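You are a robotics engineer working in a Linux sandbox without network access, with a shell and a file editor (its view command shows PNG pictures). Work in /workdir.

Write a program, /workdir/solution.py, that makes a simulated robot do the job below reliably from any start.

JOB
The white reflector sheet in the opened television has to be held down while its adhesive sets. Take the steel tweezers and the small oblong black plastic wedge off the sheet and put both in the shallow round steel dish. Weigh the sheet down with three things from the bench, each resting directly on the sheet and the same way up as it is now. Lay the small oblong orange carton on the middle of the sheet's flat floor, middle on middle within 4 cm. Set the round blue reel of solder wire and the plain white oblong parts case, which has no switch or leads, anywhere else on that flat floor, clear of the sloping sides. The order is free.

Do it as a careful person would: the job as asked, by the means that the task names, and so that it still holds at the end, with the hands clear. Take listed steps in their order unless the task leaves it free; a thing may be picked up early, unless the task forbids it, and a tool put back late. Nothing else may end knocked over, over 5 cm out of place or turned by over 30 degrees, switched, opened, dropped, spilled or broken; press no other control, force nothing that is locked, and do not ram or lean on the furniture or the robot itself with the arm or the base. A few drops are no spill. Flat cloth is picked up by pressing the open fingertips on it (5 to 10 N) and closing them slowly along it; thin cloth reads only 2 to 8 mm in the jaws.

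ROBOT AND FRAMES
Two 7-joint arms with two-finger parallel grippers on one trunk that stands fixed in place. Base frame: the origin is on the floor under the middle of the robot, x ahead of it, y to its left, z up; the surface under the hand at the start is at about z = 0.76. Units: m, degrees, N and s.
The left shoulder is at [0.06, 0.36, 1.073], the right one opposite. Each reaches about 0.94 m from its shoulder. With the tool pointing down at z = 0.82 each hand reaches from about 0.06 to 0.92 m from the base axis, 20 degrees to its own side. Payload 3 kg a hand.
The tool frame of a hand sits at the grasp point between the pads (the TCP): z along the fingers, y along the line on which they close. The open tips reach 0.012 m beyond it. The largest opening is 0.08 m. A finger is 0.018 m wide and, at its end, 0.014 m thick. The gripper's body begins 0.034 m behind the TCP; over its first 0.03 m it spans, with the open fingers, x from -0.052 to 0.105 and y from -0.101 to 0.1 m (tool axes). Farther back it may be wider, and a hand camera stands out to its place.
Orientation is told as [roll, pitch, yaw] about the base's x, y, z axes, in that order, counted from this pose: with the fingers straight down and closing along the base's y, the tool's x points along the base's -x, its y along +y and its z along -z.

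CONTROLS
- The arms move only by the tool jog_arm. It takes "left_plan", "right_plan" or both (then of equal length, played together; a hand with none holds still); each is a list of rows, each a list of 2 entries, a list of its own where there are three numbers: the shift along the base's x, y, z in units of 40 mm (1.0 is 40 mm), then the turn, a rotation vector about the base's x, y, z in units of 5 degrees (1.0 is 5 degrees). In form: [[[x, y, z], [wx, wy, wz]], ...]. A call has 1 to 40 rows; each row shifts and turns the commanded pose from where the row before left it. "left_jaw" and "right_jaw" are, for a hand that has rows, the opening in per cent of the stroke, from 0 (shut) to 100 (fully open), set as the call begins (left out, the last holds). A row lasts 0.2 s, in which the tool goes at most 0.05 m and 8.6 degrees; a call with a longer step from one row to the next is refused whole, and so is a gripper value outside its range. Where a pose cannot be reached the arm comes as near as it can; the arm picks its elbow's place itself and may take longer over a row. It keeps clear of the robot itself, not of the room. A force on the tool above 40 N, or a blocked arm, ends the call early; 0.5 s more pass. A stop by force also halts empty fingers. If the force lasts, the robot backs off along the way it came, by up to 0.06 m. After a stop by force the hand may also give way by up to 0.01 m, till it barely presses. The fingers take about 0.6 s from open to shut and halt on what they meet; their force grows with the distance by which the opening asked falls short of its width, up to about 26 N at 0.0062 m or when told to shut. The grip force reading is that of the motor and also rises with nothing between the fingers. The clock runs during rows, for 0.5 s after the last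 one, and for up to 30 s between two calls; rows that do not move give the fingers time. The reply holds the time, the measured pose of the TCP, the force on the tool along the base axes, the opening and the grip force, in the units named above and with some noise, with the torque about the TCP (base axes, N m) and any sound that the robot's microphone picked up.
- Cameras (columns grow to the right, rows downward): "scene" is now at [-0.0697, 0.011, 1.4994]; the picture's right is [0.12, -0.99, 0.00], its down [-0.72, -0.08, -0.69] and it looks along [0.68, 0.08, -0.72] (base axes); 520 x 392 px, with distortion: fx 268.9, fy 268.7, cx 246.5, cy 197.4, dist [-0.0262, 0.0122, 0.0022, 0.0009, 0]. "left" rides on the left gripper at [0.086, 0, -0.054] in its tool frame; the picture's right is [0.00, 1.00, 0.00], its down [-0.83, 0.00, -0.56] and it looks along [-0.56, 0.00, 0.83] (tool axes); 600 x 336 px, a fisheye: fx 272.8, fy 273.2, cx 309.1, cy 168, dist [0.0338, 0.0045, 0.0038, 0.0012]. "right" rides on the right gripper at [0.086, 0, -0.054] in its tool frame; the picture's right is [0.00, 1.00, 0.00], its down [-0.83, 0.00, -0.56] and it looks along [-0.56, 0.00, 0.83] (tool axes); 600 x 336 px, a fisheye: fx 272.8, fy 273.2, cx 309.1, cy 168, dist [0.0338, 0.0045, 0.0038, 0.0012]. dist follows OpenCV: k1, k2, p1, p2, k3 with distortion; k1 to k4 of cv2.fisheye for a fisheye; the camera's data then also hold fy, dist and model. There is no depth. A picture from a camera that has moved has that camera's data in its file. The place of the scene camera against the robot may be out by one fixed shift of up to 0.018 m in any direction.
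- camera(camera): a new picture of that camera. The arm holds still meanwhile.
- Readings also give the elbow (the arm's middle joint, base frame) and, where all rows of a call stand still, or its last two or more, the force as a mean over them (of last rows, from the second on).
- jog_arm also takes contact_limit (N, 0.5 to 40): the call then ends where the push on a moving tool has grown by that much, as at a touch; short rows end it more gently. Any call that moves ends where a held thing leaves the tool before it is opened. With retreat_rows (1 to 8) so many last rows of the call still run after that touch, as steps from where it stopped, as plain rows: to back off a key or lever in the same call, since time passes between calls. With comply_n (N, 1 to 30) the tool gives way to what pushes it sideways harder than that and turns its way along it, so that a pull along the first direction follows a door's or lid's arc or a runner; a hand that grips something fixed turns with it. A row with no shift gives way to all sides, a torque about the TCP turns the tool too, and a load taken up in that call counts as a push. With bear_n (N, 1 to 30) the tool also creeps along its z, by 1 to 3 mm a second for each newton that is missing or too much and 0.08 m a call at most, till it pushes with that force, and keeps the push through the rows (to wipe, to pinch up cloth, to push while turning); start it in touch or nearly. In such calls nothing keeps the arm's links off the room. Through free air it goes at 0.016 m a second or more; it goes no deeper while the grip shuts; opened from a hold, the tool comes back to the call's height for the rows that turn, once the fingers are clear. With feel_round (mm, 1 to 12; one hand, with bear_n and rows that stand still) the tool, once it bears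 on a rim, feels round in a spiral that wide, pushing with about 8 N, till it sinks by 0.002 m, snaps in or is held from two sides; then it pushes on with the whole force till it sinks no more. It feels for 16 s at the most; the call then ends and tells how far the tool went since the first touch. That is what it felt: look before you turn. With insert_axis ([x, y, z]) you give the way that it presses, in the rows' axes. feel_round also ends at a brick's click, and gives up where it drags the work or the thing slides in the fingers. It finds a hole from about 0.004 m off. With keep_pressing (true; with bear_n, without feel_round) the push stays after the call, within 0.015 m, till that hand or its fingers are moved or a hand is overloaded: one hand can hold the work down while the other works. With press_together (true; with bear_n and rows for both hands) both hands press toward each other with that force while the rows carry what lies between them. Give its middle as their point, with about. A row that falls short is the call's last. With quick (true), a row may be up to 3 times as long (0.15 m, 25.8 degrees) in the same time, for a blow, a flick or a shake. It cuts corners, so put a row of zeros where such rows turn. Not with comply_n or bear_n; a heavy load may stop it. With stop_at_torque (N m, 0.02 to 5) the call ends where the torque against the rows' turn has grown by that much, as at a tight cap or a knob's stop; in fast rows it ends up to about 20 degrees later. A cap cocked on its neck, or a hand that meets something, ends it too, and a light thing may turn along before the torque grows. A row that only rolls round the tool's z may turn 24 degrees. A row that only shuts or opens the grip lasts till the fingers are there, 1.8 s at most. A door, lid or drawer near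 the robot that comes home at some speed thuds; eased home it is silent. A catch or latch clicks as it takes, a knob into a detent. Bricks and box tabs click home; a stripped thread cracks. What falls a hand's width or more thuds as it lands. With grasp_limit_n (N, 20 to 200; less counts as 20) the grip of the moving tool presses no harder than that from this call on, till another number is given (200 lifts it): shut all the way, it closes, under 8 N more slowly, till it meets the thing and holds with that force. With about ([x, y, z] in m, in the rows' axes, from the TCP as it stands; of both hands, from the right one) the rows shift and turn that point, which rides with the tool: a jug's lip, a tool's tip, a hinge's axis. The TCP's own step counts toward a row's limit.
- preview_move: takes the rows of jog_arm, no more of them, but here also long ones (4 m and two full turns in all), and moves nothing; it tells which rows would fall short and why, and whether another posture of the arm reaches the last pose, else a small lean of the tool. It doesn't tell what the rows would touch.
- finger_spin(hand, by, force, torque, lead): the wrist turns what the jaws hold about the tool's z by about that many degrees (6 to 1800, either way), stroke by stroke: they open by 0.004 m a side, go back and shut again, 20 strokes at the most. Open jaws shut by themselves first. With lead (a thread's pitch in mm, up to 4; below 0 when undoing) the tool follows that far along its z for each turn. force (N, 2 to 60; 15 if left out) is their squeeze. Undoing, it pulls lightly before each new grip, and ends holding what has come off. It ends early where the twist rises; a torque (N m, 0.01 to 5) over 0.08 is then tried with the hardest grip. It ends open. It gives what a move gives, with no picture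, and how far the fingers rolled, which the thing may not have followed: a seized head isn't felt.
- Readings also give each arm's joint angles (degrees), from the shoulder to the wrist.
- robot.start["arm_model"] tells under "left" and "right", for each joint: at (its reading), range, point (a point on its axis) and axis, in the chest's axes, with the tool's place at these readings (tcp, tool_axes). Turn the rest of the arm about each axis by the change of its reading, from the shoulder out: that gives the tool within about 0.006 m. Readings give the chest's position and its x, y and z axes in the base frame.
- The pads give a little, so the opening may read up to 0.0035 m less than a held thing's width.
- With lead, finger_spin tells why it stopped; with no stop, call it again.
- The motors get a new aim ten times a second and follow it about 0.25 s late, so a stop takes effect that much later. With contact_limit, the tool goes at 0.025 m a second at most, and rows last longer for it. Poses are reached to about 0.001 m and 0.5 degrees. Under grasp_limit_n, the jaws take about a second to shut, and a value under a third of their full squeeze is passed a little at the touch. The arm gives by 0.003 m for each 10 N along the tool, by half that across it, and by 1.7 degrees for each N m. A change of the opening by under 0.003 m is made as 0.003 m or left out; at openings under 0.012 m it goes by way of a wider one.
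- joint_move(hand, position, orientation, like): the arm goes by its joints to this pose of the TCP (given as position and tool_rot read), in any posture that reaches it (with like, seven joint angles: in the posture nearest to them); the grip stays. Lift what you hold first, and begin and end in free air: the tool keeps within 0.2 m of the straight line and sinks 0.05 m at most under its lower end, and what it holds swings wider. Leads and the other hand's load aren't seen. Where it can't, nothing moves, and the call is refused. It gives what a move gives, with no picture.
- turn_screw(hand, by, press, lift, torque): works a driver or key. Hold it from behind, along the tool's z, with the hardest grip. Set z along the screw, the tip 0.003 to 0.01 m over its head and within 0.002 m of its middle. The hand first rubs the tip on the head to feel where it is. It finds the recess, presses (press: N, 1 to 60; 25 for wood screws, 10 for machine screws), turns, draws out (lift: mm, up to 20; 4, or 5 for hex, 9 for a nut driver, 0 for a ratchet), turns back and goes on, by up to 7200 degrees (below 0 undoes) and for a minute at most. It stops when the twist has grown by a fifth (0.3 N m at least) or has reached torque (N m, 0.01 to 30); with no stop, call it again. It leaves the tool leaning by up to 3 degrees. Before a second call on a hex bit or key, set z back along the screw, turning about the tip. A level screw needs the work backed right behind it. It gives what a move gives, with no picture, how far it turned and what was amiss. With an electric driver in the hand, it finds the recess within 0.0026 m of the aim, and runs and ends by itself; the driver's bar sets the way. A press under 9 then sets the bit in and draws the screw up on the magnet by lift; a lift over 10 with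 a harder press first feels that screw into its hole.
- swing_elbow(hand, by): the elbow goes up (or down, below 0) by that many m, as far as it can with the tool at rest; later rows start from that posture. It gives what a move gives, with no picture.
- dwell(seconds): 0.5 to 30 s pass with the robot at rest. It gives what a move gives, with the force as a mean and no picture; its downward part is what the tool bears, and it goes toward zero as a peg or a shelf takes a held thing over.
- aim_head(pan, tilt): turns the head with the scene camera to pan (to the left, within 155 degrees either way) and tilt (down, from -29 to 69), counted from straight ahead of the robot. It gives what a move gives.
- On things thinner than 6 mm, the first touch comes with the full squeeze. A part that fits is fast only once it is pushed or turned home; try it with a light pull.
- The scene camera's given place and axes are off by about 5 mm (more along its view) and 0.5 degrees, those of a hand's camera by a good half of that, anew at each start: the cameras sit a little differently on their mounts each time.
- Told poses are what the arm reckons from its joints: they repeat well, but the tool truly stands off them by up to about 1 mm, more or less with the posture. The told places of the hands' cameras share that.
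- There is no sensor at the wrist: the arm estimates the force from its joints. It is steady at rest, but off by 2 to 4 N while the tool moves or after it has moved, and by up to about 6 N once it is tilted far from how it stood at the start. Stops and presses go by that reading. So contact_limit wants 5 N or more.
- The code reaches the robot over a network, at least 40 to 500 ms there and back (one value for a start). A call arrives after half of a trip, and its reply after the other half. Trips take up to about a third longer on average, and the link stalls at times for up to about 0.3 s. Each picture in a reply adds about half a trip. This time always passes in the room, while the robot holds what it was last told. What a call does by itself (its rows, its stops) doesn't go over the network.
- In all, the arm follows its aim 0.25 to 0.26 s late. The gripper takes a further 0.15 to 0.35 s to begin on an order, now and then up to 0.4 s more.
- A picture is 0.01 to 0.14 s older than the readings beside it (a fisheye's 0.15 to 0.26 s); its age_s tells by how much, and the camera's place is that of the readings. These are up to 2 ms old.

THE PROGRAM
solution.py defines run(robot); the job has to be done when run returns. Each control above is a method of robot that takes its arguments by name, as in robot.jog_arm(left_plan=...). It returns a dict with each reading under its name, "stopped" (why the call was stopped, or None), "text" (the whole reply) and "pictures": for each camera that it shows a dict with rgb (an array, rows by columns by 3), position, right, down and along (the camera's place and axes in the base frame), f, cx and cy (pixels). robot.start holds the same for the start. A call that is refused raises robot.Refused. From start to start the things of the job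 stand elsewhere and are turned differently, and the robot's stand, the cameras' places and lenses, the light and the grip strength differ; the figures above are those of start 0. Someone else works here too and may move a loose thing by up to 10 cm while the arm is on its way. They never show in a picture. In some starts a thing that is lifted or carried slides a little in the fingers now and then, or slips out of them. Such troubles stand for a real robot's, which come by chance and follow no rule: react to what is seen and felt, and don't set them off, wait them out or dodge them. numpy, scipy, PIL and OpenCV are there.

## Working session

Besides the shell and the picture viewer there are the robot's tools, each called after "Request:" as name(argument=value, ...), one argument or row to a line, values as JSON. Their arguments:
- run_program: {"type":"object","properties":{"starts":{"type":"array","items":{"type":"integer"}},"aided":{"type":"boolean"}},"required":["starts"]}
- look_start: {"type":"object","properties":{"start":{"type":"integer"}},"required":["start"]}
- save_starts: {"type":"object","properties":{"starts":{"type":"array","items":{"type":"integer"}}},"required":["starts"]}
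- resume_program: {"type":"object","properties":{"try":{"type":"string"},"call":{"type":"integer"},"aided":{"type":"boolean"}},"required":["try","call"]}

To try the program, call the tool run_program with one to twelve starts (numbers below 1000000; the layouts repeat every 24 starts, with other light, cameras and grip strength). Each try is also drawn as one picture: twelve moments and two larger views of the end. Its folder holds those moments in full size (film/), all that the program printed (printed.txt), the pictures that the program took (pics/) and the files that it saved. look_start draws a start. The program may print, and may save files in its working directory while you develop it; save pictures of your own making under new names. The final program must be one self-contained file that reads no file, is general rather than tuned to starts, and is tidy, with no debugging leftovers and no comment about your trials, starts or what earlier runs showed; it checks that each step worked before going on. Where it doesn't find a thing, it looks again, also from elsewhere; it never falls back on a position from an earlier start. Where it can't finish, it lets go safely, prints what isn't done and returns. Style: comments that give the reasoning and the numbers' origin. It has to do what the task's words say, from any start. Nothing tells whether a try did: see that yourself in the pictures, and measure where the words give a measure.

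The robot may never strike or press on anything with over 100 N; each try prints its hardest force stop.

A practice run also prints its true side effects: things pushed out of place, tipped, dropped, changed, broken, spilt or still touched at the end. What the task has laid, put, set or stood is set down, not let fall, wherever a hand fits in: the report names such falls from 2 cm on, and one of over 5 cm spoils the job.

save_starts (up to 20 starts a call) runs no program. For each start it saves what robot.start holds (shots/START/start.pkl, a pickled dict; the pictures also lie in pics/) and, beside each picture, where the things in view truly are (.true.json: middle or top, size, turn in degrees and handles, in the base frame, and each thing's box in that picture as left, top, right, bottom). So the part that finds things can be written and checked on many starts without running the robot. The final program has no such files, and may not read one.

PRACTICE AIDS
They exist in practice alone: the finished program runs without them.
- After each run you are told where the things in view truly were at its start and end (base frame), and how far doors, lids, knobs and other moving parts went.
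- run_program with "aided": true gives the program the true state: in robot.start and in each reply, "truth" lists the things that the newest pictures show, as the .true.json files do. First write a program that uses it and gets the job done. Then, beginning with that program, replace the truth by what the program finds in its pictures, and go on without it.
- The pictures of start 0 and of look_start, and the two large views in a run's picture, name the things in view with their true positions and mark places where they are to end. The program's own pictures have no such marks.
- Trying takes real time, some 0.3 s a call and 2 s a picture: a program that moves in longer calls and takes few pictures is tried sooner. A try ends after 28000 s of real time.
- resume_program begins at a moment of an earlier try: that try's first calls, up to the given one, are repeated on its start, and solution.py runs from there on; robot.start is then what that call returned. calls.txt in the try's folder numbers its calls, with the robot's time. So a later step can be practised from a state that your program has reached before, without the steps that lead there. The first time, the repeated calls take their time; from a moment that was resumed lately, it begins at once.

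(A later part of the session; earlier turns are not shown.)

```bash
cd /workdir && cat src/c_arm.py src/d_plan.py
```

```text
# ------------------------------------------------------------------- the arms

OPEN = 0.080                # the largest opening
TIP = 0.012                 # the fingertips reach this far beyond the TCP
FINGER = 0.014              # and are this thick
# Things are carried, and looked at, with the TCP at this height: a held box
# passes 0.02 over the frame, and what lies below is in the middle of the picture.
CARRY_Z = 0.860
HOVER = 0.030               # over a grip's pose: the tips are then 0.012 over the highest thing
# Upper arm and forearm span 0.720 when straight; 0.003 less keeps the elbow bent.
ARM_SPAN = 0.717
WRIST_BACK, WRIST_ASIDE = 0.207, 0.088      # from the TCP to the wrist's centre
UPRIGHT_REACH = 0.795       # from the shoulder, fingers straight down, by these figures
# Nearer to the shoulder than this the elbow is folded to its stop and has to swing out.
FOLDED_REACH = 0.32
DOWN = np.diag([-1.0, 1.0, -1.0])           # tool axes at roll = pitch = yaw = 0
STILL = [[0.0, 0.0, 0.0], [0.0, 0.0, 0.0]]
SLIP_STOP = "left the tool"                 # the robot's words when a grip gives way


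@dataclass
class Pose:
    """A pose of the TCP. Yaw counts on past 180, as the wrist's last joint does."""
    xy: np.ndarray
    z: float
    yaw: float
    # The way the fingers point off the vertical: a level direction times degrees.
    lean: np.ndarray = field(default_factory=lambda: np.zeros(2))

    @property
    def position(self):
        return np.append(self.xy, self.z)

    @property
    def turn(self):
        return swing(self.lean) * Rotation.from_euler("z", self.yaw, degrees=True)

    def to_base(self, tool_points):
        return self.position + np.asarray(tool_points) @ (self.turn.as_matrix() @ DOWN).T

    def at(self, z):
        return replace(self, z=z)

    def overhead(self):
        """At carrying height, without a lean that would turn the camera away from the ground."""
        z = max(CARRY_Z, self.z + 0.065)        # the end of a box that lies on the frame stands that high
        return Pose(self.xy, z, self.yaw, unit(self.yaw) * min(self.lean @ unit(self.yaw), 0))


def hand_points(opening):
    """Points on the hand's underside in the tool frame: (fingers, body with camera)."""
    half = opening / 2
    # A finger thickens to 0.027 toward its root.
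    profile = [(half, TIP), (half + FINGER / 2, TIP), *np.linspace((half + FINGER, TIP), (half + 0.027, -0.024), 10)]
    fingers = [(x, side * y, z) for x in (-0.009, 0, 0.009) for side in (-1, 1) for y, z in profile]
    body = list(product((-0.052, -0.02, 0.01, 0.035), np.linspace(-0.101, 0.101, 17), [-0.034]))
    camera = list(product(np.linspace(0.05, 0.105, 5), (-0.02, 0, 0.02), [-0.034]))
    return np.array(fingers), np.array(body + camera)


class Arm:
    def __init__(self, robot, side):
        self.robot, self.side = robot, side
        self.sign = 1 if side == "left" else -1
        self.reply = robot.start
        shoulder = np.add(self.reply["chest position"], self.reply["arm_model"][side]["point"][0])
        self.shoulder, self.shoulder_z = shoulder[:2], shoulder[2]
        self.pose = self.measured_pose()
        self.held = None
        self.white = self.offset = None     # of its camera, from the first picture

    @property
    def opening(self):
        return self.reply[f"{self.side}_width"]

    def measured_pose(self):
        position = np.array(self.reply[f"{self.side}_position"])
        turn = Rotation.from_euler("xyz", self.reply[f"{self.side}_tool_rot"], degrees=True)
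        fingers = turn.apply([0, 0, -1])
        lean = unit(bearing(fingers)) * np.degrees(np.arccos(min(1.0, -fingers[2])))
        pose = Pose(position[:2], position[2], 0.0, lean)
        yaw = bearing((pose.turn.inv() * turn).apply([1, 0, 0]))
        # The last joint tells which of the equal angles the wrist is really wound to.
        wound = self.heading(pose.xy) + self.sign * self.reply[f"{self.side}_joint angles"][6]
        return replace(pose, yaw=yaw + 360 * round((wound - yaw) / 360))

    def heading(self, xy):
        return bearing(xy - self.shoulder)

    def radius(self, xy):
        return norm(xy - self.shoulder)

    def reach(self, z, lean):
        """How far from the shoulder the TCP gets with the fingers leaning outward."""
        cos, sin = unit(lean)
        drop = self.shoulder_z - (z + WRIST_BACK * cos - WRIST_ASIDE * sin)
        return np.sqrt(ARM_SPAN ** 2 - drop ** 2) + WRIST_BACK * sin + WRIST_ASIDE * cos

    def wound(self, pose):
        """The pose with its yaw as near as can be to the middle of the last joint (-45)."""
        middle = self.heading(pose.xy) - self.sign * 45
        return replace(pose, yaw=pose.yaw + 360 * round((middle - pose.yaw) / 360))

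    def strain(self, pose):
        """A cost for a wound pose: near 0 where it is easy, infinite out of reach."""
        radius = self.radius(pose.to_base([0, 0, -WRIST_BACK])[:2])
        twist = abs(pose.yaw - self.heading(pose.xy) + self.sign * 45)
        # The joint goes 164 each way; a swung elbow uses up to 15 of that.
        if radius > UPRIGHT_REACH or twist > 150:
            return np.inf
        return float(ramp(radius, 0.74, UPRIGHT_REACH) + 8 * ramp(radius, FOLDED_REACH, 0.2)
                     + ramp(twist, 120, 150) + twist / 600)

    def rows(self, start, end, step, turn):
        """Rows from start to end: straight, but round the shoulder, with soft ends."""
        angle = abs(end.yaw - start.yaw) + norm(end.lean - start.lean)
        count = int(np.ceil(max(norm(end.position - start.position) / step, angle / turn, 1)))
        nearest = min(self.radius(start.xy), self.radius(end.xy), FOLDED_REACH)
        rows, last = [], start
        for part in np.append((np.arange(count) + 0.5) / count, 1.0):
            xy = start.xy + part * (end.xy - start.xy)
            xy = self.shoulder + unit(self.heading(xy)) * max(self.radius(xy), nearest)
            pose = Pose(xy, start.z + part * (end.z - start.z), start.yaw + part * (end.yaw - start.yaw),
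                        start.lean + part * (end.lean - start.lean))
            spin = (pose.turn * last.turn.inv()).as_rotvec(degrees=True)
            rows.append([((pose.position - last.position) / 0.04).tolist(), (spin / 5).tolist()])
            last = pose
        return rows

    def can_follow(self, poses):
        """Ask the robot whether this chain of poses is in reach and clear of itself."""
        chain = [self.pose] + poses
        rows = [row for a, b in zip(chain, chain[1:]) for row in self.rows(a, b, 0.15, 45)]
        try:
            return "fall short" not in self.robot.preview_move(**{f"{self.side}_plan": rows})["text"]
        except self.robot.Refused:
            return False

    def play(self, rows, end, opening=None, **options):
        """Run rows that lead to end. False if the robot stopped them early."""
        if opening is not None:
            options[f"{self.side}_jaw"] = float(np.clip(100 * opening / OPEN, 0, 100))
        for first in range(0, len(rows), 40):
            self.reply = self.robot.jog_arm(**{f"{self.side}_plan": rows[first:first + 40]}, **options)
            self.pose = self.measured_pose()
            if self.reply["stopped"]:
                return False
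        # Rows add to the commanded pose, which the reading misses by about
        # 0.001: count on from the commanded one as long as the two agree.
        if self.is_at(end, 0.0025, 1.2):
            self.pose = end
        return True

    def is_at(self, pose, distance, angle):
        return (norm(self.pose.position - pose.position) < distance
                and np.degrees((self.pose.turn * pose.turn.inv()).magnitude()) < angle)

    def move(self, pose, opening=None, within=(0.004, 2.5)):
        """Go through free air; more gently with a thing in the fingers."""
        step, turn = (0.028, 6.0) if self.held else (0.040, 8.0)
        for _ in range(3):      # a further go takes up what a long move fell short by
            self.play(self.rows(self.pose, pose, step, turn), pose, opening)
            stop = self.reply["stopped"]
            self.check_hold()
            if stop and SLIP_STOP not in stop:
                raise Trouble(f"the {self.side} arm was stopped: {stop}")
            if self.is_at(pose, *within):
                return
        raise Trouble(f"the {self.side} arm did not get to its pose")

    def rise(self):
        if self.pose.z < CARRY_Z - 0.004:
            self.move(self.pose.at(CARRY_Z))

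    def travel(self, pose, opening=None):
        """Rise, then go to a pose that only has to be met roughly: the work there begins with a look."""
        self.rise()
        self.move(pose, opening, within=(0.03, 10))

    def park(self):
        """High up at its own side, out of the other arm's way and of the head's view."""
        pose = Pose(self.shoulder + 0.45 * unit(self.sign * 35), 1.08, self.sign * 20)
        if not self.is_at(pose, 0.03, 10):
            self.travel(pose)
            # Near a joint's stop the elbow swings out, and may stay there. It reaches best from on top.
            if abs(self.reply[f"{self.side}_joint angles"][2]) > 45:
                self.reply = self.robot.swing_elbow(hand=self.side, by=0.3)
                self.pose = self.measured_pose()

    def feel_to(self, pose, force, step):
        """Move until the push on the tool has grown by force. True if it touched."""
        touched = not self.play(self.rows(self.pose, pose, step, 3.0), pose, contact_limit=force)
        self.check_hold()
        return touched

    def touch_down(self, pose, beyond, force=5):
        """Go down to a touch expected at pose. Returns how much higher it ended.

        The force reading jumps by up to 4 N as the arm sets off, so the quick
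        part stops at 10 N. The last 0.006 go at 0.005 m/s: with the stop 0.25 s
        late, that presses little more than a millimetre too far.
        """
        if not self.feel_to(pose.at(pose.z + 0.006), 10, 0.005):
            self.feel_to(pose.at(pose.z - beyond), force, 0.001)
        return self.pose.z - pose.z

    def slide_along(self, poses):
        """Follow the poses at 0.025 m/s, as far under or over them as the tool now is.

        Sliding a box takes about 5 N; at 18 N it has met something.
        """
        chain = [self.pose] + [pose.at(pose.z + self.pose.z - poses[0].z) for pose in poses[1:]]
        rows = [row for a, b in zip(chain, chain[1:]) for row in self.rows(a, b, 0.005, 2.0)]
        self.play(rows, chain[-1], contact_limit=18)

    def nudge(self, up):
        pose = self.pose.at(self.pose.z + up)
        self.play(self.rows(self.pose, pose, 0.002, 3.0), pose)

    def set_jaws(self, opening):
        # Five rows and the pause after them cover 0.75 s of delay and 0.6 s of stroke.
        self.play([STILL] * 5, self.pose, opening)

    def release(self):
        thing, self.held = self.held, None
        self.set_jaws(thing.release_opening)

    def check_hold(self):
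        """Raise Slipped if the fingers no longer hold their thing."""
        if not self.held:
            return
        if SLIP_STOP in (self.reply["stopped"] or ""):
            # They may catch it again, the reel by its winding: let them come to rest first.
            self.play([STILL] * 3, self.pose)
        if self.opening < 0.4 * self.held.width:
            thing, self.held = self.held, None
            raise Slipped(f"the {thing.name} slipped out of the fingers")


# ------------------------------------------------------------------- planning

@dataclass
class Grip:
    pose: Pose
    opening: float
    turn: float             # of the hand against the thing's long axis
    height: float           # of the TCP over the thing's underside
    cost: float


@dataclass
class Berth:
    """A way to set a held thing down."""
    place: Place
    pose: Pose
    short: float            # how much higher the hand has to stop to touch nothing else
    cost: float


def grip_point(thing):
    """Along the thing from its middle. The tweezers balance nearer their joined end."""
    return -0.004 if thing is TWEEZERS else 0.0


def holding_lean(thing, yaw):
    """The hand's lean while it holds the thing level.

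    A groove as wide as the reel's flange runs across each pad. A flange that
    got into it would stay on the opened finger, so the hand holds the reel
    tipped about the closing line, with its camera side up.
    """
    return (-22 if thing is REEL else 0) * unit(yaw)


def hand_pose(thing, place, height, yaw, follow=1.0):
    """The hand's pose for holding a thing at place, with the TCP that high over its underside.

    A slant across the jaws need be followed only in part: they level it as they shut.
    """
    tcp = place.to_space([grip_point(thing), 0], height)
    across = unit(yaw + 90) * (place.lean @ unit(yaw + 90))
    return Pose(tcp[:2], tcp[2], yaw, holding_lean(thing, yaw) + place.lean - (1 - follow) * across)


def lack_of_room(bench, pose, opening, ignore):
    """How much higher than pose the hand has to stay. Its body keeps 0.004 clear."""
    fingers, body = hand_points(opening)
    return max(0.0, -bench.headroom(pose.to_base(fingers), ignore),
               0.004 - bench.headroom(pose.to_base(body), ignore))


def grips(bench, arm, thing):
    """The ways this arm can take the thing from above, across its width, best first.

    A wide opening forgives more. A narrow one needs less room, and comes first
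    once the fingers have met something there that was not seen.
    """
    place = bench.at[thing]
    # Flat things are taken with the very tips, as low as the ground allows. For
    # the others the tips stay 0.011 up: that clears a tester probe (0.009) beside
    # them, and puts the pads on the reel's upper flange. Another 0.010 higher,
    # they would hold too little of a box.
    lowest, highest = TIP + np.array((-0.003, bench.tip_gap) if thing in SMALL else (0.011, 0.021))
    openings = [0.030, 0.020] if thing in SMALL else [OPEN, thing.width + 0.018, thing.width + 0.010]
    if any(norm(place.xy - xy) < 0.02 for xy in bench.cramped):
        openings.reverse()
    found = []
    for turn, opening, follow in product(range(0, 360, 180 if thing.period else 15), openings,
                                         (1.0, 0.5) if norm(place.lean) > 15 else (1.0,)):
        pose = arm.wound(hand_pose(thing, place, lowest, place.yaw + turn, follow))
        short = lack_of_room(bench, pose.at(pose.z - bench.tip_gap), opening, [thing])
        cost = (arm.strain(pose) + 200 * short + 0.4 * openings.index(opening)
                + (1 - follow) + norm(pose.lean) / 60)
        rise = min(short, highest - lowest)
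        if np.isfinite(cost):
            found.append(Grip(pose.at(pose.z + rise), opening, turn, lowest + rise, cost))
    return sorted(found, key=lambda grip: grip.cost)


def dish_berths(bench, thing, grip):
    """The wedge goes a little to one side, so that the tweezers find room beside it."""
    for yaw in range(0, 360, 10):
        frame = Place(bench.at[DISH].xy, yaw)
        if thing is WEDGE:
            # Opened fingers span 0.023 each way: 0.011 aside leaves 0.005 to the wall.
            for aside in (-0.011, 0.011):
                place = Place(frame.to_base([0, aside]), yaw, DISH_FLOOR_Z)
                yield place, hand_pose(thing, place, grip.height, yaw + grip.turn), 0.0
            continue
        ahead, up = unit(TWEEZERS_PITCH) * thing.length / 2     # from the joined end to their middle
        for aside in (-0.008, -0.004, 0.0, 0.004, 0.008):
            place = Place(frame.to_base([0.003 - DISH_FLOOR_R + ahead, aside]), yaw,
                          DISH_FLOOR_Z + up, TWEEZERS_PITCH * unit(yaw))
            spine = place.to_base(np.linspace([-0.5, 0], [0.5, 0], 26) * thing.length)
            room = bench.gap(WEDGE, spine).min() if WEDGE in bench.at else np.inf
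            yield (place, hand_pose(thing, place, grip.height, yaw + grip.turn),
                   3 * float(ramp(room, 0.012, 0.003)) + 30 * abs(aside))


def floor_berths(bench, thing, grip):
    """Places on the line between the lens rows, cheaper the more room they leave.

    For a thing that belongs elsewhere they are a halfway stop, where the other
    arm can take it over.
    """
    floor = bench.floor
    others = [(other, place) for other, place in bench.at.items() if other is not thing]
    if thing is not CARTON and not bench.is_done(CARTON):
        others.append((CARTON, floor))
    rim = np.vstack([edge_points(thing.outline, 0.02, 2)[0].reshape(-1, 2), [0, 0]])
    for along, turn in product(np.linspace(-0.24, 0.24, 49), range(0, 360, 90)):
        place = Place(floor.to_base([along, 0]), floor.yaw + turn, FLOOR_Z)
        room = min([bench.band_margin(thing, place)]
                   + [bench.gap(other, place.to_base(rim), at).min() for other, at in others])
        if room < 0.005:
            continue
        cost = 4 * float(ramp(room, 0.04, 0.0))
        if thing is CARTON:
            cost += 0 if abs(along) < 0.005 else 20 + 50 * abs(along)
        elif thing in SMALL:
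            cost += 40 + 10 * norm(place.xy - bench.at.get(DISH, floor).xy)
        else:
            cost += 0.25 - abs(along)       # outer places first: they leave room for the next
        if thing is CASE and REEL in bench.at and along * floor.to_local(bench.at[REEL].xy)[0] > 0:
            cost += 1.5                     # the reel's own side is kept for the reel
        yaw = place.yaw + (grip.turn if thing.period else 0)
        yield place, hand_pose(thing, place, grip.height, yaw), cost


def berths(bench, arm, thing, grip, blocked=()):
    """The ways this arm can set the thing down from that grip, best first."""
    options = list(floor_berths(bench, thing, grip))
    if thing in SMALL and DISH in bench.at:
        options += dish_berths(bench, thing, grip)
    found = []
    for place, pose, cost in options:
        pose = arm.wound(pose)
        cost += arm.strain(pose) + abs(pose.yaw - grip.pose.yaw) / 400
        if np.isfinite(cost) and all(norm(place.xy - xy) > 0.07 for xy in blocked):
            short = lack_of_room(bench, pose, thing.release_opening, [thing, DISH])
            found.append(Berth(place, pose, short, cost + 400 * short))
    return sorted(found, key=lambda berth: berth.cost)


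def transfers(bench, arms, thing):
    """All (arm, grip, berth) that would move the thing, best first."""
    found = []
    for arm in arms:
        for grip in grips(bench, arm, thing)[:4]:
            found += [(arm, grip, berth) for berth in varied(berths(bench, arm, thing, grip))]
    return sorted(found, key=lambda way: way[1].cost + way[2].cost)


def varied(sorted_berths, count=4):
    """The best few that differ enough for one to work where another does not."""
    chosen = []
    for berth in sorted_berths:
        if all(norm(berth.pose.xy - c.pose.xy) > 0.08 or abs(berth.pose.yaw - c.pose.yaw) > 35
               for c in chosen):
            chosen.append(berth)
            if len(chosen) == count:
                break
    return chosen


def drag_shifts(bench, arm, thing):
    """Shifts to free places where the arm can take the thing from straight above, shortest first."""
    place = bench.at[thing]
    rim = place.to_base(edge_points(thing.outline, 0.02, 2)[0].reshape(-1, 2))
    shifts = []
    for swerve in (0, 15, -15, 30, -30, 45, -45, 60, -60):
        way = np.outer(np.arange(0.02, 0.25, 0.005), unit(arm.heading(place.xy) + 180 + swerve))
        for shift in way[arm.radius(place.xy + way) < UPRIGHT_REACH - 0.02][:1]:
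            swept = np.vstack([rim + part * shift for part in (0.5, 0.75, 1.0)])
            swept = np.column_stack([swept, np.full(len(swept), place.z + 0.003)])
            if bench.headroom(swept, [thing], 0.008) > 0:
                shifts.append(shift)
    return sorted(shifts, key=norm)


def press_pose(arm, spot, top, opening, heading):
    """The tip of the outer finger on a spot, leaning no more than the reach asks for.

    The jaws open along the line from the shoulder, so that the outer finger
    reaches farthest. The inner one then hangs lower, in front of the box; by
    0.024 at most, as the box is 0.026 high. None if the spot is too far.
    """
    leans = np.arange(4, 32)
    cos, sin = unit(leans)
    tcp_xy = spot - np.outer(opening / 2 * cos + TIP * sin, unit(heading))
    tcp_z = top - opening / 2 * sin + TIP * cos
    spare = np.where((opening + FINGER) * sin < 0.024, arm.reach(tcp_z, leans) - arm.radius(tcp_xy), -1.0)
    best = np.minimum(spare, 0.008).argmax()    # the first that leaves 0.008, else the most
    if spare[best] < -0.002:
        return None
    return arm.wound(Pose(tcp_xy[best], tcp_z[best], heading - arm.sign * 90, leans[best] * unit(heading)))


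def drag_path(bench, arm, thing):
    """(opening, poses) that slide the thing toward upright reach, or None."""
    place = bench.at[thing]
    top = place.z + thing.height
    offsets = product(np.linspace(-0.5, 0.5, 7) * (thing.length - thing.width), np.linspace(-0.012, 0.012, 7))
    offsets = sorted(offsets, key=lambda offset: abs(offset[0]) + 20 * abs(offset[1]))
    for offset, shift, opening in product(offsets, drag_shifts(bench, arm, thing), np.arange(0.032, OPEN, 0.008)):
        spot = place.to_base(offset)
        if abs(offset[1]) > 0.005:
            # Pulled far by its edge a box would roll over: fetch it 0.02, then press anew.
            shift = shift * 0.02 / norm(shift)
        poses = [press_pose(arm, spot + part * shift, top, opening, arm.heading(spot))
                 for part in np.linspace(0, 1, 9)]
        fingers, body = hand_points(opening)
        inner_finger = fingers[fingers[:, 1] * arm.sign < 0]
        if (all(poses) and bench.headroom(poses[0].to_base(inner_finger), [], 0.003) > 0
                and all(bench.headroom(pose.to_base(fingers), [thing], 0.003) > 0
                        and bench.headroom(pose.to_base(body), [thing]) > 0.003 for pose in poses)):
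            return opening, poses
    return None
```

```bash
cd /workdir && cat src/e_job.py; cat dev/suffix.py; cat dev/x_drop.py
```

```text
# -------------------------------------------------------------------- the job

# The views from the first four places cover the bench in reach. The others lie
# between and beside them, for what a finger or the television's frame has hidden.
LOOKOUTS = [(0.42, 0.27), (0.80, 0.22), (0.42, -0.27), (0.80, -0.22), (0.45, -0.60),
            (0.70, -0.55), (0.60, -0.30), (0.45, -0.02), (0.75, 0.02), (0.70, 0.55), (0.45, 0.60)]


class Job:
    def __init__(self, robot):
        self.robot = robot
        self.arms = [Arm(robot, "left"), Arm(robot, "right")]
        self.bench = None
        self.seen_from_elsewhere = None
        self.edge_before = 0.0      # how much of the sheet's edge showed from over the last grip

    # ---- looking

    def take_turn(self, arm):
        """Only one arm works at a time; the other waits at its side."""
        for other in self.arms:
            if other is not arm:
                other.park()

    def snap(self, arm):
        # The arm lags 0.25 s and the picture is as old again: stand still first.
        arm.play([STILL] * 2, arm.pose)
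        arm.check_hold()
        data = self.robot.camera(camera=arm.side)["pictures"][arm.side]
        if arm.white is None:
            first = Picture(data)
            arm.white, arm.offset = first.white, camera_offset(first, arm.measured_pose(), arm.opening)
        picture = Picture(data, arm.white, arm.offset)
        picture.hide_hand(arm.measured_pose(), arm.opening)
        return picture

    def view_from_above(self, xy, z=1.05, turn=0, arm=None):
        """A wide picture of the bench round xy, as a rule by the hand on that side."""
        arm = arm or min(self.arms, key=lambda a: a.radius(xy))
        self.take_turn(arm)
        heading = arm.heading(xy)
        radius = np.clip(arm.radius(xy), 0.36, 0.68)
        # The camera looks 34 degrees ahead of the fingers. Leaning them back
        # turns it downward, where there is no need to look farther out.
        back = 24 * float(ramp(arm.radius(xy), 0.70, 0.55))
        yaw = 0.4 * heading + turn
        arm.travel(arm.wound(Pose(arm.shoulder + radius * unit(heading), z, yaw, -back * unit(yaw))), OPEN)
        return self.snap(arm)

    def find_television(self):
        for arm in self.arms:
            arm.park()
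        for pan in (0, 30, -30, 60, -60):
            self.robot.aim_head(pan=pan, tilt=50)
            rough = find_sheet(Picture(self.robot.camera(camera="scene")["pictures"]["scene"]))
            if rough:
                # The head camera may be 0.03 off; a hand's is good to about 0.005 from there.
                sheet = fit_sheet(self.view_from_above(rough.xy, 1.12), rough)
                if sheet:
                    self.bench = Bench(sheet)
                    return
        raise Trouble("the television was not found")

    def survey(self, things):
        """Look over the bench and keep, for each thing, the place that fits best."""
        best = {}
        for count, xy in enumerate(LOOKOUTS):
            if count >= 4 and all(thing in best and best[thing].score > SURE for thing in things):
                break
            picture = self.view_from_above(np.array(xy))
            for thing in things:
                place = find_thing(picture, thing, self.bench, picture.aim(BENCH_Z), 0.40)
                if place and (thing not in best or place.score > best[thing].score):
                    best[thing] = place
        self.bench.at.update(best)

    def view_bare_way(self):
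        """Keep a picture of the stretch between floor and dish, to tell later what has fallen on it."""
        bench = self.bench
        dish = bench.at[DISH].xy
        edge = bench.sheet.to_base(np.clip(bench.sheet.to_local(dish), -FLOOR_HALF, FLOOR_HALF) * [1, 0.5])
        bench.bare_way = self.view_from_above((dish + edge) / 2, 0.99)

    def note(self, thing, place):
        bench = self.bench
        if thing is DISH:       # what lies in the dish goes along with it
            for small in filter(bench.in_dish, SMALL):
                bench.at[small].xy = bench.at[small].xy + place.xy - bench.at[DISH].xy
        bench.at[thing] = place

    def note_astray(self, thing, arm):
        """The thing has left the hand somewhere on its way, and may lie anyhow under it."""
        self.bench.at[thing] = Place(arm.pose.xy, arm.pose.yaw)
        self.bench.fallen[thing] = arm.pose.xy

    def update(self, picture, thing, radius=0.13):
        """Look for the thing round its last place: someone may have moved it by 0.10."""
        last = self.bench.at[thing]
        place = find_thing(picture, thing, self.bench, last.xy, radius, SURE, last)
        if place:
            self.note(thing, place)
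        return place is not None

    def look_around(self, thing, expected=False):
        """Look at the thing's last place from several sides, and with the other camera too.

        A fair likeness counts at that place. Unless the thing is expected
        there, it also counts wherever two views agree on it.
        """
        xy = self.bench.at[thing].xy
        near, far = sorted(self.arms, key=lambda a: a.radius(xy))
        views = [(0.93, 0, near), (0.91, -60, near), (0.97, 50, near)]
        if far.radius(xy) < 0.85:
            views.append((0.93, 0, far))
        likely = [xy]
        for view in views:
            place = find_thing(self.view_from_above(xy, *view), thing, self.bench, xy, 0.20)
            if place and (place.score > SURE or any(norm(place.xy - other) < 0.01 for other in likely)):
                self.note(thing, place)
                return True
            if place and not expected:
                likely.append(place.xy)
        return False

    def search(self, thing):
        """Find a thing again: round its last place, then all over the bench."""
        if thing in self.bench.at and self.look_around(thing):
            return
        self.bench.at.pop(thing, None)
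        self.survey([thing])
        if thing not in self.bench.at:
            raise Lost(f"the {thing.name} was not found")

    def edge_in_place(self, picture):
        """The share of the sheet's edge that the picture shows lying along the frame."""
        sheet = self.bench.sheet
        return sheet_scores(picture, np.array([[*sheet.xy, sheet.yaw, 1]]), (0.008, 0.012))[0]

    def still_there(self, picture, thing):
        """False if the thing has left its place; it is then found anew."""
        before = self.bench.at[thing]
        if self.update(picture, thing):
            return norm(self.bench.at[thing].xy - before.xy) < 0.02
        # Glare can hide from here what a look from elsewhere has just shown to be in place.
        if before is self.seen_from_elsewhere:
            return True
        self.search(thing)
        if norm(self.bench.at[thing].xy - before.xy) < 0.02:
            self.seen_from_elsewhere = self.bench.at[thing]
        return False

    # ---- handling

    def draw_nearer(self, thing):
        """Slide a box that lies beyond upright reach nearer, with a fingertip on its top.

        Leaning the fingers outward gains up to 0.11 of reach.
        """
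        bench = self.bench
        xy = bench.at[thing].xy
        # An arm that also reaches the floor's middle saves handing the thing over.
        arms = sorted(self.arms, key=lambda a: a.radius(xy)
                      - (0.1 if a.radius(bench.floor.xy) < UPRIGHT_REACH and a.radius(xy) < 0.88 else 0))
        arm = next((a for a in arms if drag_path(bench, a, thing)), None) if thing in WEIGHTS else None
        if arm is None:
            raise Trouble(f"the {thing.name} is out of reach")
        self.take_turn(arm)
        opening, poses = drag_path(bench, arm, thing)
        arm.travel(Pose(poses[-1].xy, 0.90, poses[-1].yaw, poses[-1].lean), OPEN)
        for clearance in (0.07, 0.035):
            arm.move(poses[0].at(poses[0].z + clearance))
            if not self.still_there(self.snap(arm), thing):
                return
            path = drag_path(bench, arm, thing)
            if path is None:
                return
            opening, poses = path
        arm.move(poses[0].at(poses[0].z + 0.03), opening)
        if abs(arm.touch_down(poses[0], 0.006)) < 0.0055:
            # The stretched arm gives 0.0006 for each N: this makes about 7 N in
            # all, enough for the pad to keep its hold all the way.
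            arm.nudge(-0.001)
            arm.slide_along(poses)
        arm.rise()
        arm.move(Pose(arm.shoulder + 0.76 * unit(arm.heading(arm.pose.xy)), 0.90, arm.pose.yaw), OPEN)
        bench.at[thing].xy = bench.at[thing].xy + (poses[-1].xy - poses[0].xy) / 2
        self.still_there(self.snap(arm), thing)

    def choose(self, thing):
        """Arm and grip of the best transfer that the robot says it can follow."""
        for arm, grip, berth in transfers(self.bench, self.arms, thing)[:16]:
            self.take_turn(arm)
            arm.rise()
            above = grip.pose.overhead()
            if arm.can_follow([above, grip.pose, above, berth.pose.overhead(), berth.pose]):
                return arm, grip
        raise Trouble(f"no hand can get at the {thing.name}")

    def close_in(self, arm, thing, grip):
        """Lower the hand in two stages, correcting the grip by a look at each.

        The second look is from just over the thing, as it may be moved at any
        time. Returns None if it was.
        """
        arm.travel(grip.pose.overhead(), OPEN)
        for stage in range(2):
            picture = self.snap(arm)
            if stage == 0:
                self.edge_before = self.edge_in_place(picture)
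            if not self.still_there(picture, thing):
                return None
            grip = next((g for g in grips(self.bench, arm, thing) if abs(g.pose.yaw - grip.pose.yaw) < 25), None)
            if grip is None:
                return None
            arm.move(grip.pose.at(grip.pose.z + HOVER), grip.opening)
        return grip

    def approach(self, thing):
        """Bring a hand just over the thing, ready to take it."""
        for _ in range(8):
            if thing not in self.bench.at:
                self.search(thing)
            if all(arm.radius(self.bench.at[thing].xy) > UPRIGHT_REACH for arm in self.arms):
                self.draw_nearer(thing)
                continue
            arm, grip = self.choose(thing)
            grip = self.close_in(arm, thing, grip)
            if grip:
                return arm, grip
        raise Trouble(f"the {thing.name} was never where the last look had shown it")

    def pick(self, arm, thing, grip):
        self.seen_from_elsewhere = None
        if arm.touch_down(grip.pose, 0.0, 7) > 0.007:
            self.bench.cramped.append(grip.pose.xy)
            raise Trouble(f"the fingers met something on their way down to the {thing.name}")
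        arm.set_jaws(0.0)
        # The pads give, so the reading may be 0.0035 under the width.
        if not thing.width - 0.006 < arm.opening < thing.width + 0.005:
            arm.set_jaws(grip.opening)
            raise Trouble(f"the fingers did not shut on the {thing.name}")
        arm.held = thing
        arm.rise()
        upright = replace(arm.pose, lean=holding_lean(thing, grip.pose.yaw))
        if not arm.is_at(upright, 0.004, 4):
            arm.move(upright)
        # Where the sheet bulges, the tips can pinch it. It is too light to feel, but then hides the frame.
        if thing in SMALL and self.edge_in_place(self.snap(arm)) < 0.4 * self.edge_before - 0.02:
            arm.touch_down(grip.pose, 0.0)
            arm.release()
            self.bench.tip_gap += 0.001
            raise Trouble(f"the sheet came up with the {thing.name}; both were laid back")

    def carry(self, arm, thing, grip, blocked):
        """Bring the held thing over its berth. The dish gets a fresh look from there."""
        bench = self.bench
        for _ in range(5):
            berth = next((b for b in varied(berths(bench, arm, thing, grip, blocked), 10)
                          if arm.can_follow([b.pose.overhead(), b.pose])), None)
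            if berth is None:
                break
            arm.travel(berth.pose.overhead())
            if DISH not in bench.at or bench.gap(DISH, berth.place.xy) > 0:
                return berth
            before = bench.at[DISH].xy
            seen = self.update(self.snap(arm), DISH)
            if not seen:        # from higher up, the fingers and their load hide less of it
                arm.move(Pose(arm.pose.xy, 0.96, arm.pose.yaw, -15 * unit(arm.pose.yaw)))
                seen = self.update(self.snap(arm), DISH, 0.20)
            if not seen:
                del bench.at[DISH]      # the thing is parked on the floor until the dish is found
            elif norm(bench.at[DISH].xy - before) < 0.02:
                for fresh in berths(bench, arm, thing, grip, blocked):
                    if abs(fresh.pose.yaw - berth.pose.yaw) < 15 and bench.gap(DISH, fresh.place.xy) < 0:
                        return fresh
        raise Trouble(f"no place for the {thing.name} is in reach")

    def put(self, arm, thing, grip):
        blocked = []
        for _ in range(3):
            berth = self.carry(arm, thing, grip, blocked)
            arm.move(berth.pose.at(CARRY_Z - 0.015))
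            early = arm.touch_down(berth.pose.at(berth.pose.z + berth.short), 0.0 if berth.short else 0.002)
            # A thing that slid in the fingers touches a little early. From 0.015
            # on, it stands on something else: every box and the rim are higher.
            if early < 0.015:
                arm.nudge(0.0008)
                arm.release()
                self.bench.at[thing] = berth.place
                self.bench.fallen.pop(thing, None)
                arm.rise()
                return
            arm.rise()
            if thing in WEIGHTS:
                blocked.append(berth.place.xy)
        raise Trouble(f"something is in the way of the {thing.name}")

    def confirm(self, arm, thing):
        """Look at what the hand has just set down."""
        arm.move(Pose(arm.pose.xy, CARRY_Z + 0.02, arm.pose.yaw), OPEN)
        picture = self.snap(arm)
        if self.bench.in_dish(thing):
            self.update(picture, DISH)
        self.check(picture, thing)

    def check(self, picture, thing):
        # White on white, the case can be lost on an overexposed camera. What was
        # felt to stand, and is seen nowhere else, stays where it was put.
        if not (self.update(picture, thing, 0.05) or self.look_around(thing, expected=True)):
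            print(f"Note: no picture shows the {thing.name} just now.")

    def let_go(self, arm):
        """Set down whatever the hand holds, right where it is, and lift the hand clear."""
        if arm.held:
            thing, arm.held = arm.held, None
            arm.feel_to(arm.pose.at(BENCH_Z + TIP), 7, 0.003)
            arm.set_jaws(thing.release_opening)
            self.note_astray(thing, arm)
        arm.rise()

    def transfer(self, thing):
        if thing in SMALL and DISH not in self.bench.at:
            self.search(DISH)
        if thing in SMALL and not self.bench.bare_way:
            self.view_bare_way()
        arm, grip = self.approach(thing)
        try:
            self.pick(arm, thing, grip)
            self.put(arm, thing, grip)
        except Slipped as slip:
            print(f"Note: {slip}.")
            self.note_astray(thing, arm)
            self.search(thing)
        else:
            self.confirm(arm, thing)

    def settle(self, thing):
        """Move one thing until it has been set down, not dropped, and a look shows it where it belongs."""
        for _ in range(5):
            if self.bench.is_done(thing) and thing not in self.bench.fallen:
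                return
            try:
                self.transfer(thing)
            except (Trouble, self.robot.Refused) as trouble:
                print(f"Note: {trouble}.")
                for arm in self.arms:
                    self.let_go(arm)
                if isinstance(trouble, Lost):
                    return

    def inspect(self):
        """Look at the work once more: later steps, or someone else, may have shifted it.

        The wedge is left out: the dish's wall keeps it in, and the tweezers may cover it.
        """
        for group in ((DISH, TWEEZERS), (REEL,), (CARTON,), (CASE,)):
            known = [thing for thing in group if thing in self.bench.at]
            if known:
                picture = self.view_from_above(self.bench.at[known[0]].xy, 0.90)
                for thing in known:
                    self.check(picture, thing)

    def undone(self):
        return [t for t in SMALL + WEIGHTS if not (self.bench and self.bench.is_done(t))]

    def work(self):
        self.find_television()
        self.bench.first_views = self.survey(SMALL + WEIGHTS + (DISH,))
        for _ in range(2):
            # The sheet is cleared first, so that no weight comes to lie on a small thing.
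            for thing in SMALL + WEIGHTS:
                self.settle(thing)
            self.inspect()
            if not self.undone():
                return

    def withdraw(self):
        for arm in self.arms:
            try:
                self.let_go(arm)
                arm.park()
            except (Trouble, self.robot.Refused) as trouble:
                print(f"Note: {trouble}.")


def run(robot):
    job = Job(robot)
    try:
        job.work()
    except (Trouble, robot.Refused) as trouble:
        print(f"Stopped: {trouble}.")
    job.withdraw()
    undone = job.undone()
    if undone:
        print("Not done, or not seen in its place: " + ", ".join(thing.name for thing in undone) + ".")
    else:
        print("Done: tweezers and wedge are in the dish; carton, reel and case rest on the sheet.")


# ---- DEV ONLY
import pickle as _pk, time as _tm, builtins as _bi, traceback as _tb
_f = open('log.txt', 'w'); _T = {}; _calls = []; _pics = []; _now = [0]
_N = {WEDGE: 'black plastic wedge', TWEEZERS: 'steel tweezers', CARTON: 'orange carton', REEL: 'reel of solder wire', CASE: 'white parts case', DISH: 'steel screw dish'}
def _log(*a): _f.write(f'{_now[0]:6.1f} ' + ' '.join(map(str, a)) + '\n'); _f.flush()
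def print(*a): _log('PRINT', *a); _bi.print(*a)
class _Rob:
    def __init__(s, r): s.r = r; s.start = r.start; s.Refused = r.Refused; s.note(r.start)
    def note(s, rep):
        _now[0] = rep.get('time', _now[0]); tr = rep.get('truth')
        if tr:
            for t in (tr['things'] if isinstance(tr, dict) else tr): _T[t['name']] = dict(t, t=_now[0])
    def __getattr__(s, n):
        def f(**k):
            try: rep = getattr(s.r, n)(**k)
            except s.Refused as e: _log('REFUSED', n, e); raise
            s.note(rep)
            if n == 'jog_arm':
                h = 'left' if 'left_plan' in k else 'right'
                _log('  jog', h, len(k[h + '_plan']), {a: round(b, 1) for a, b in k.items() if 'plan' not in a}, rep[h + '_position'], rep[h + '_tool_rot'], 'F', rep[h + '_ft_force'], 'w', rep[h + '_width'], 'q', [round(q) for q in rep[h + '_joint angles']], rep['stopped'] or '', [l for l in rep['text'].split('\n') if 'sound' in l or 'heard' in l] or '')
            if n == 'preview_move' and 'every row' not in rep['text']: _log('  PREVIEW', rep['text'])
            return rep
        return f
_find = find_thing
def find_thing(picture, thing, surfaces, xy, radius, *more):
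    t0 = _tm.process_time(); p = _find(picture, thing, surfaces, xy, radius, *more); dt = _tm.process_time() - t0
    if not hasattr(picture, 'idx'):
        picture.idx = len(_pics); picture.truth = dict(_T); _pics.append(dict(data=picture.data, white=picture.white, valid=picture.valid, truth=dict(_T), offset=picture.axes @ (picture.position - picture.data['position']), side='', time=_now[0]))
    t = picture.truth.get(_N[thing])
    _calls.append(dict(pic=picture.idx, thing=_N[thing], xy=xy, radius=radius, at={_N[k]: (v.xy, v.yaw, v.z, v.lean) for k, v in surfaces.at.items()}, fallen={_N[k]: v for k, v in surfaces.fallen.items()}, bare=getattr(surfaces.bare_way, 'idx', None), expected=len(more) > 1, sheet=(_job[0].bench.sheet.xy, _job[0].bench.sheet.yaw), got=p and (p.xy, p.yaw, p.score)))
    msg = 'none' if p is None else f'{p.xy.round(4)} {p.yaw:.0f} s={p.score:.2f}' + (f' lean={norm(p.lean):.0f} z={p.to_space([0, 0], thing.height / 2)[2]:.3f}' if norm(p.lean) > 1 else '')
    if t and p: msg += f' err={((p.to_space([0, 0], thing.height / 2)[:2] - t["centre"][:2]) * 1000).round(1)}'
    _log('FIND', thing.name, 'pic', picture.idx, 'r', radius, msg, 'true', t and (t['centre'], t['yaw'], t['tilt']), f'{dt:.1f}s')
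    if USE_TRUTH and t:
        return Place(np.array(t['centre'][:2]), t['yaw'] if thing.period else 0., t['centre'][2] - thing.height / 2, score=1.) if norm(np.array(t['centre'][:2]) - xy) < radius else None
    return p
_job = []
_fs = fit_sheet
def fit_sheet(picture, guess):
    r = _fs(picture, guess)
    if picture.data['model'] == 'fisheye':
        picture.idx = len(_pics); picture.truth = dict(_T); _pics.append(dict(data=picture.data, white=picture.white, valid=picture.valid, truth=dict(_T), offset=picture.axes @ (picture.position - picture.data['position']), side='', time=_now[0], guess=(guess.xy, guess.yaw)))
    return r
_vb = Job.view_bare_way
def _vbw(s):
    _vb(s); picture = s.bench.bare_way
    picture.idx = len(_pics); picture.truth = dict(_T); _pics.append(dict(data=picture.data, white=picture.white, valid=picture.valid, truth=dict(_T), offset=picture.axes @ (picture.position - picture.data['position']), side='', time=_now[0]))
Job.view_bare_way = _vbw
_ep = Job.edge_in_place
def _epl(s, p): r = _ep(s, p); _log('EDGE', round(r, 3)); return r
Job.edge_in_place = _epl
def _wrap(n):
    g = getattr(Job, n)
    def f(s, *a, **k):
        if not _job: _job.append(s)
        _log(n.upper(), *[getattr(x, 'name', getattr(x, 'side', '')) for x in a]); r = g(s, *a, **k)
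        if n in ('carry',): _log('   ->', r)
        if n == 'approach' and r: _log('   ->', r[0].side, r[1])
        if n == 'find_television': _log('   -> SHEET', s.bench.sheet, s.bench.floor.xy, _T.get('backlight pan of the television'))
        return r
    setattr(Job, n, f)
for _n in ('find_television', 'survey', 'search', 'look_around', 'draw_nearer', 'approach', 'pick', 'carry', 'put', 'confirm', 'inspect', 'withdraw'): _wrap(_n)
_run = run
def run(robot):
    try: _run(_Rob(robot))
    except Exception: _log(_tb.format_exc()); raise
    finally:
        for p in _pics:
            p['data'] = dict(p['data']); p['data']['rgb'] = cv2.imencode('.png', np.asarray(p['data']['rgb']))[1]; p['valid'] = cv2.imencode('.png', p['valid'])[1]
        _pk.dump(dict(pics=_pics, calls=_calls), open('finds.pkl', 'wb'))

# stress: drop each thing once, at a random point of its way
_rng = np.random.default_rng(int(_tm.time() * 1000) % 100000); _dropped = set(); _trav = Arm.travel
def _travel(s, pose, opening=None):
    if s.held and s.held not in _dropped and s.held in DROP:
        th = s.held; _dropped.add(th); rows = s.rows(s.pose, pose, .028, 6.); k = int(_rng.integers(0, max(len(rows) - 2, 1)))
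        if k: s.play(rows[:k], s.pose)
        s.play(rows[k:k + 4], s.pose, min(th.width + .012, .08)); s.set_jaws(0.); _log('DROPPED', th.name, k, len(rows), s.pose.xy.round(3)); s.check_hold()
    _trav(s, pose, opening)
Arm.travel = _travel
DROP = SMALL + WEIGHTS
_settle = Job.settle
def _st(s, th):
    t0 = _now[0]; _settle(s, th); t = _T.get(_N[th]); _log('SETTLED', th.name, s.bench.is_done(th), round(_now[0] - t0), t['centre'], t['tilt'])
Job.settle = _st
Job.inspect = lambda s: None
Job.undone = lambda s: []
```

```bash
cd /workdir && sed -i 's/self.bench.first_views = self.survey/self.survey/' src/e_job.py && python3 build.py log && cat dev/t_grip.py dev/t_drag.py dev/data.py dev/t_fall.py dev/odd.py && python3 dev/t_grip.py 2>&1 | tail -30
```

```text
import pickle,time
from data import *
from list import truth
np.set_printoptions(precision=3,suppress=True)
class R: pass
for s in range(24):
    r=R(); r.start=pickle.load(open(f'shots/{s}/start.pkl','rb')); T=truth(s)
    for k,v in (truth(s+24) if s<16 else {}).items(): T.setdefault(k,v)
    b=Bench(Place(np.array(T['opened television']['centre'][:2]),-90))
    for n,t in N.items():
        if n in T: b.at[t]=Place(np.array(T[n]['centre'][:2]),T[n]['yaw'])
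    A=[Arm(r,'left'),Arm(r,'right')]; out=[]
    for t in WEIGHTS:
        if t not in b.at: out.append('?'); continue
        tag=''
        if min(a.radius(b.at[t].xy) for a in A)>UPRIGHT_REACH:
            b.at[t].xy=drag_goal(b,min(A,key=lambda a:a.radius(b.at[t].xy)),t); tag='D'
        w=transfers(b,A,t)
        if not w: out.append('NONE'); continue
        a,g,be=w[0]; sh=lack_of_room(b,g.pose,g.opening,[t])
        F=g.pose.to_base(hand_points(g.opening)[0]); near=[]
        for n,o in T.items():
            if n in N or 'centre' not in o or 'size' not in o or any(k in n for k in ('television','blanket','sheet','sprung')) and 'foot' not in n: continue
            d=(np.abs(Place(np.array(o['centre'][:2]),o.get('yaw',0)).to_local(F[:,:2]))-np.array(o['size'][:2])/2).max(1).min()
            if d<.01: near.append(f"{n[:14]} {d:.3f} top{o.get('foot_top_z')}")
        fr=(np.abs(b.sheet.to_local(b.at[t].xy))-FRAME_HALF).max()
        out.append(f"{tag}{a.side[0]} w{g.opening:.3f} h{g.height:.3f} sh{sh:.3f} c{g.cost:.1f}+{be.cost:.1f} fr{fr:.3f} {near or ''}")
    print(s,' | '.join(out))
import pickle,time
from data import *
from list import truth
class R: pass
for s in range(24):
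    r=R(); r.start=pickle.load(open(f'shots/{s}/start.pkl','rb')); T=truth(s)
    if 'orange carton' not in T: print(s,'no carton'); continue
    b=Bench(Place(np.array(T['opened television']['centre'][:2]),-90))
    for n,t in N.items():
        if n in T: b.at[t]=Place(np.array(T[n]['centre'][:2]),T[n]['yaw'])
    A=[Arm(r,'left'),Arm(r,'right')]; c=b.at[CARTON]
    if min(a.radius(c.xy) for a in A)<UPRIGHT_REACH: continue
    for a in A:
        if a.radius(c.xy)>.95: continue
        t0=time.time(); p=drag_path(b,a,CARTON)
        print(s,a.side,c.xy,'r %.3f rel %d'%(a.radius(c.xy),(c.yaw-a.heading(c.xy))%180),p and ('w %.3f lean %d->%d'%(p[0],norm(p[1][0].lean)+.1,norm(p[1][-1].lean)+.1),c.to_local(p[1][0].to_base([0,a.sign*p[0]/2,TIP])[:2]).round(3),(p[1][-1].xy-p[1][0].xy).round(3)),'%.1fs'%(time.time()-t0))
import pickle,glob,cv2,numpy as np,sys
sys.path.insert(0,'/workdir/dev')
import sol
from sol import *
N={'black plastic wedge':WEDGE,'steel tweezers':TWEEZERS,'orange carton':CARTON,'reel of solder wire':REEL,'white parts case':CASE,'steel screw dish':DISH}
def load(run):
    d=pickle.load(open(f'{run}/finds.pkl','rb')); out=[]
    import re; s=int(re.search(r'start(\d+)',run).group(1)); off={}
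    class R: pass
    if 'offset' not in d['pics'][0]:
        r=R(); r.start=pickle.load(open(f'/workdir/shots/{s}/start.pkl','rb'))
        off={side:camera_offset(Picture(r.start['pictures'][side]),Arm(r,side).measured_pose(),.08) for side in ('left','right')}
        import json; J=[(np.array(json.load(open(j))['position']),side) for side in off for j in glob.glob(f'{run}/pics/*_{side}.json')]
        for p in d['pics']:
            p['side']=min(J,key=lambda j:norm(j[0]-p['data']['position']))[1]; p['offset']=off[p['side']]
    for p in d['pics']:
        p['data']['rgb']=cv2.imdecode(p['data']['rgb'],1)
        q=Picture(p['data'],p['white'],p['offset']); q.side=p['side']; q.valid=cv2.imdecode(p['valid'],0); q.truth=p['truth']; out.append(q)
    return out,d['calls']
def show(q,label=''):
    im=np.ascontiguousarray(q.data['rgb'][...,::-1]); c,_=cv2.findContours(q.valid,cv2.RETR_LIST,cv2.CHAIN_APPROX_NONE); cv2.drawContours(im,c,-1,(0,160,0),1)
    cv2.putText(im,label,(40,14),0,0.45,(0,255,255),1); return im
def draw(im,q,thing,place,z,col=(255,0,255)):
    P=place.to_base(thing.outline); px=q.project(np.column_stack([P,np.broadcast_to(z,len(P))])); cv2.polylines(im,[(px*16).round().astype('i4')],True,col,1,cv2.LINE_AA,4)
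def bench_of(c,P):
    b=Bench(Place(*c['sheet'])); b.at={N[k]:Place(*v) for k,v in c['at'].items()}
    if 'fallen' in c: b.fallen={N[k]:v for k,v in c['fallen'].items()}; b.bare_way=P[c['bare']] if c['bare'] else None
    else:
        b.bare_way=P[3]
        for t,p in b.at.items():
            p.z=float(b.ground(p.xy))
            if b.in_dish(t): p.z=.766 if t is WEDGE else .781; p.lean=unit(p.yaw)*14*(t is TWEEZERS)
    return b
def mid(th,p): return p.to_space([0,0],th.height/2)
# t_fall.py thing run:pics ... : finder with the thing taken as fallen
from data import *
import time
np.set_printoptions(precision=1,suppress=True,linewidth=200)
for a in sys.argv[1:]:
    n,r,idx=a.split(':'); P,C=load('runs/'+r.replace('_','_start'))
    for c in C:
        if n in c['thing'] and c['pic'] in map(int,idx.split(',')):
            q=P[c['pic']]; th=N[c['thing']]; b=bench_of(c,P); t=q.truth[c['thing']]
            if 'fallen' not in c and r>'017': b.fallen[th]=c['xy']
            t0=time.time(); find_thing(q,th,b,c['xy'],c['radius'],FAIR,b.at[th] if c.get('expected') else None)
            T=[f for f in b.fits if norm(mid(th,f)-t['centre'])<.02]; F=[f for f in b.fits if norm(mid(th,f)-t['centre'])>=.02]
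            d=lambda L:[f'{f.score:.2f} err{(mid(th,f)-t["centre"])*1000} dyaw {(f.yaw-t["yaw"]+90)%180-90:.0f} lean {norm(f.lean):.0f}' for f in sorted(L,key=lambda f:-f.score)[:1]]
            print(n,r,c['pic'],'tilt',t['tilt'],*d(T),'| F',*d(F),'%.1fs'%(time.time()-t0))
# odd.py run... : events worth a look
import sys,re,numpy as np
for d in sys.argv[1:]:
    out=[]; last={}; lo={}
    for l in open(d+'/log.txt'):
        t=l.split()[0] if l.strip() else ''
        m=re.search(r'FIND (.*) pic (\d+) r ([\d.]+) (.*) true (.*) [\d.]+s',l)
        if m:
            n=m[1].replace(' of solder wire','').split()[-1]; tr=eval(m[5])
            if tr and n in last and np.linalg.norm(np.subtract(tr[0],last[n])[:2])>.015: out.append(f'{t} {n} MOVED {np.subtract(tr[0],last[n]).round(2)[:2]}')
            if tr: last[n]=tr[0]
            if m[3]=='0.4': continue
            if m[4]=='none': out.append(f'{n}@{m[2]} none'); continue
            s=float(re.search(r's=([\d.]+)',l)[1]); e=re.search(r'err=\[([^]]*)\]',l); e=np.linalg.norm(list(map(float,e[1].split()))) if e else 0
            if s<.48 or e>5: out.append(f'{n}@{m[2]} s{s} e{e:.0f}')
        m=re.search(r' (PICK \w+|DRAW_NEARER) (.*\w)',l)
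        if m:
            n=m[2].replace(' of solder wire','').split()[-1]; last.pop(n,None)
            if m[1][0]=='D': out.append('drag')
        if 'lim' in l and "'contact_limit': 18" in l: last.pop('carton',None)
        if ("'contact_limit': 18" in l or "'contact_limit': 10" in l or "'contact_limit': 7" in l) and 'stopped' in l: out.append(f'{t} STOP'+re.search(r"limit': (\d+)",l)[1])
        if 'PRINT' in l and 'Done' not in l: out.append(t+l.split('PRINT')[1].rstrip()[:60])
    print(d[5:],'; '.join(out[:int(__import__('os').environ.get('N',30))]))
Traceback (most recent call last):
  File "/workdir/dev/t_grip.py", line 17, in <module>
    b.at[t].xy=drag_goal(b,min(A,key=lambda a:a.radius(b.at[t].xy)),t); tag='D'
               ^^^^^^^^^
NameError: name 'drag_goal' is not defined
```

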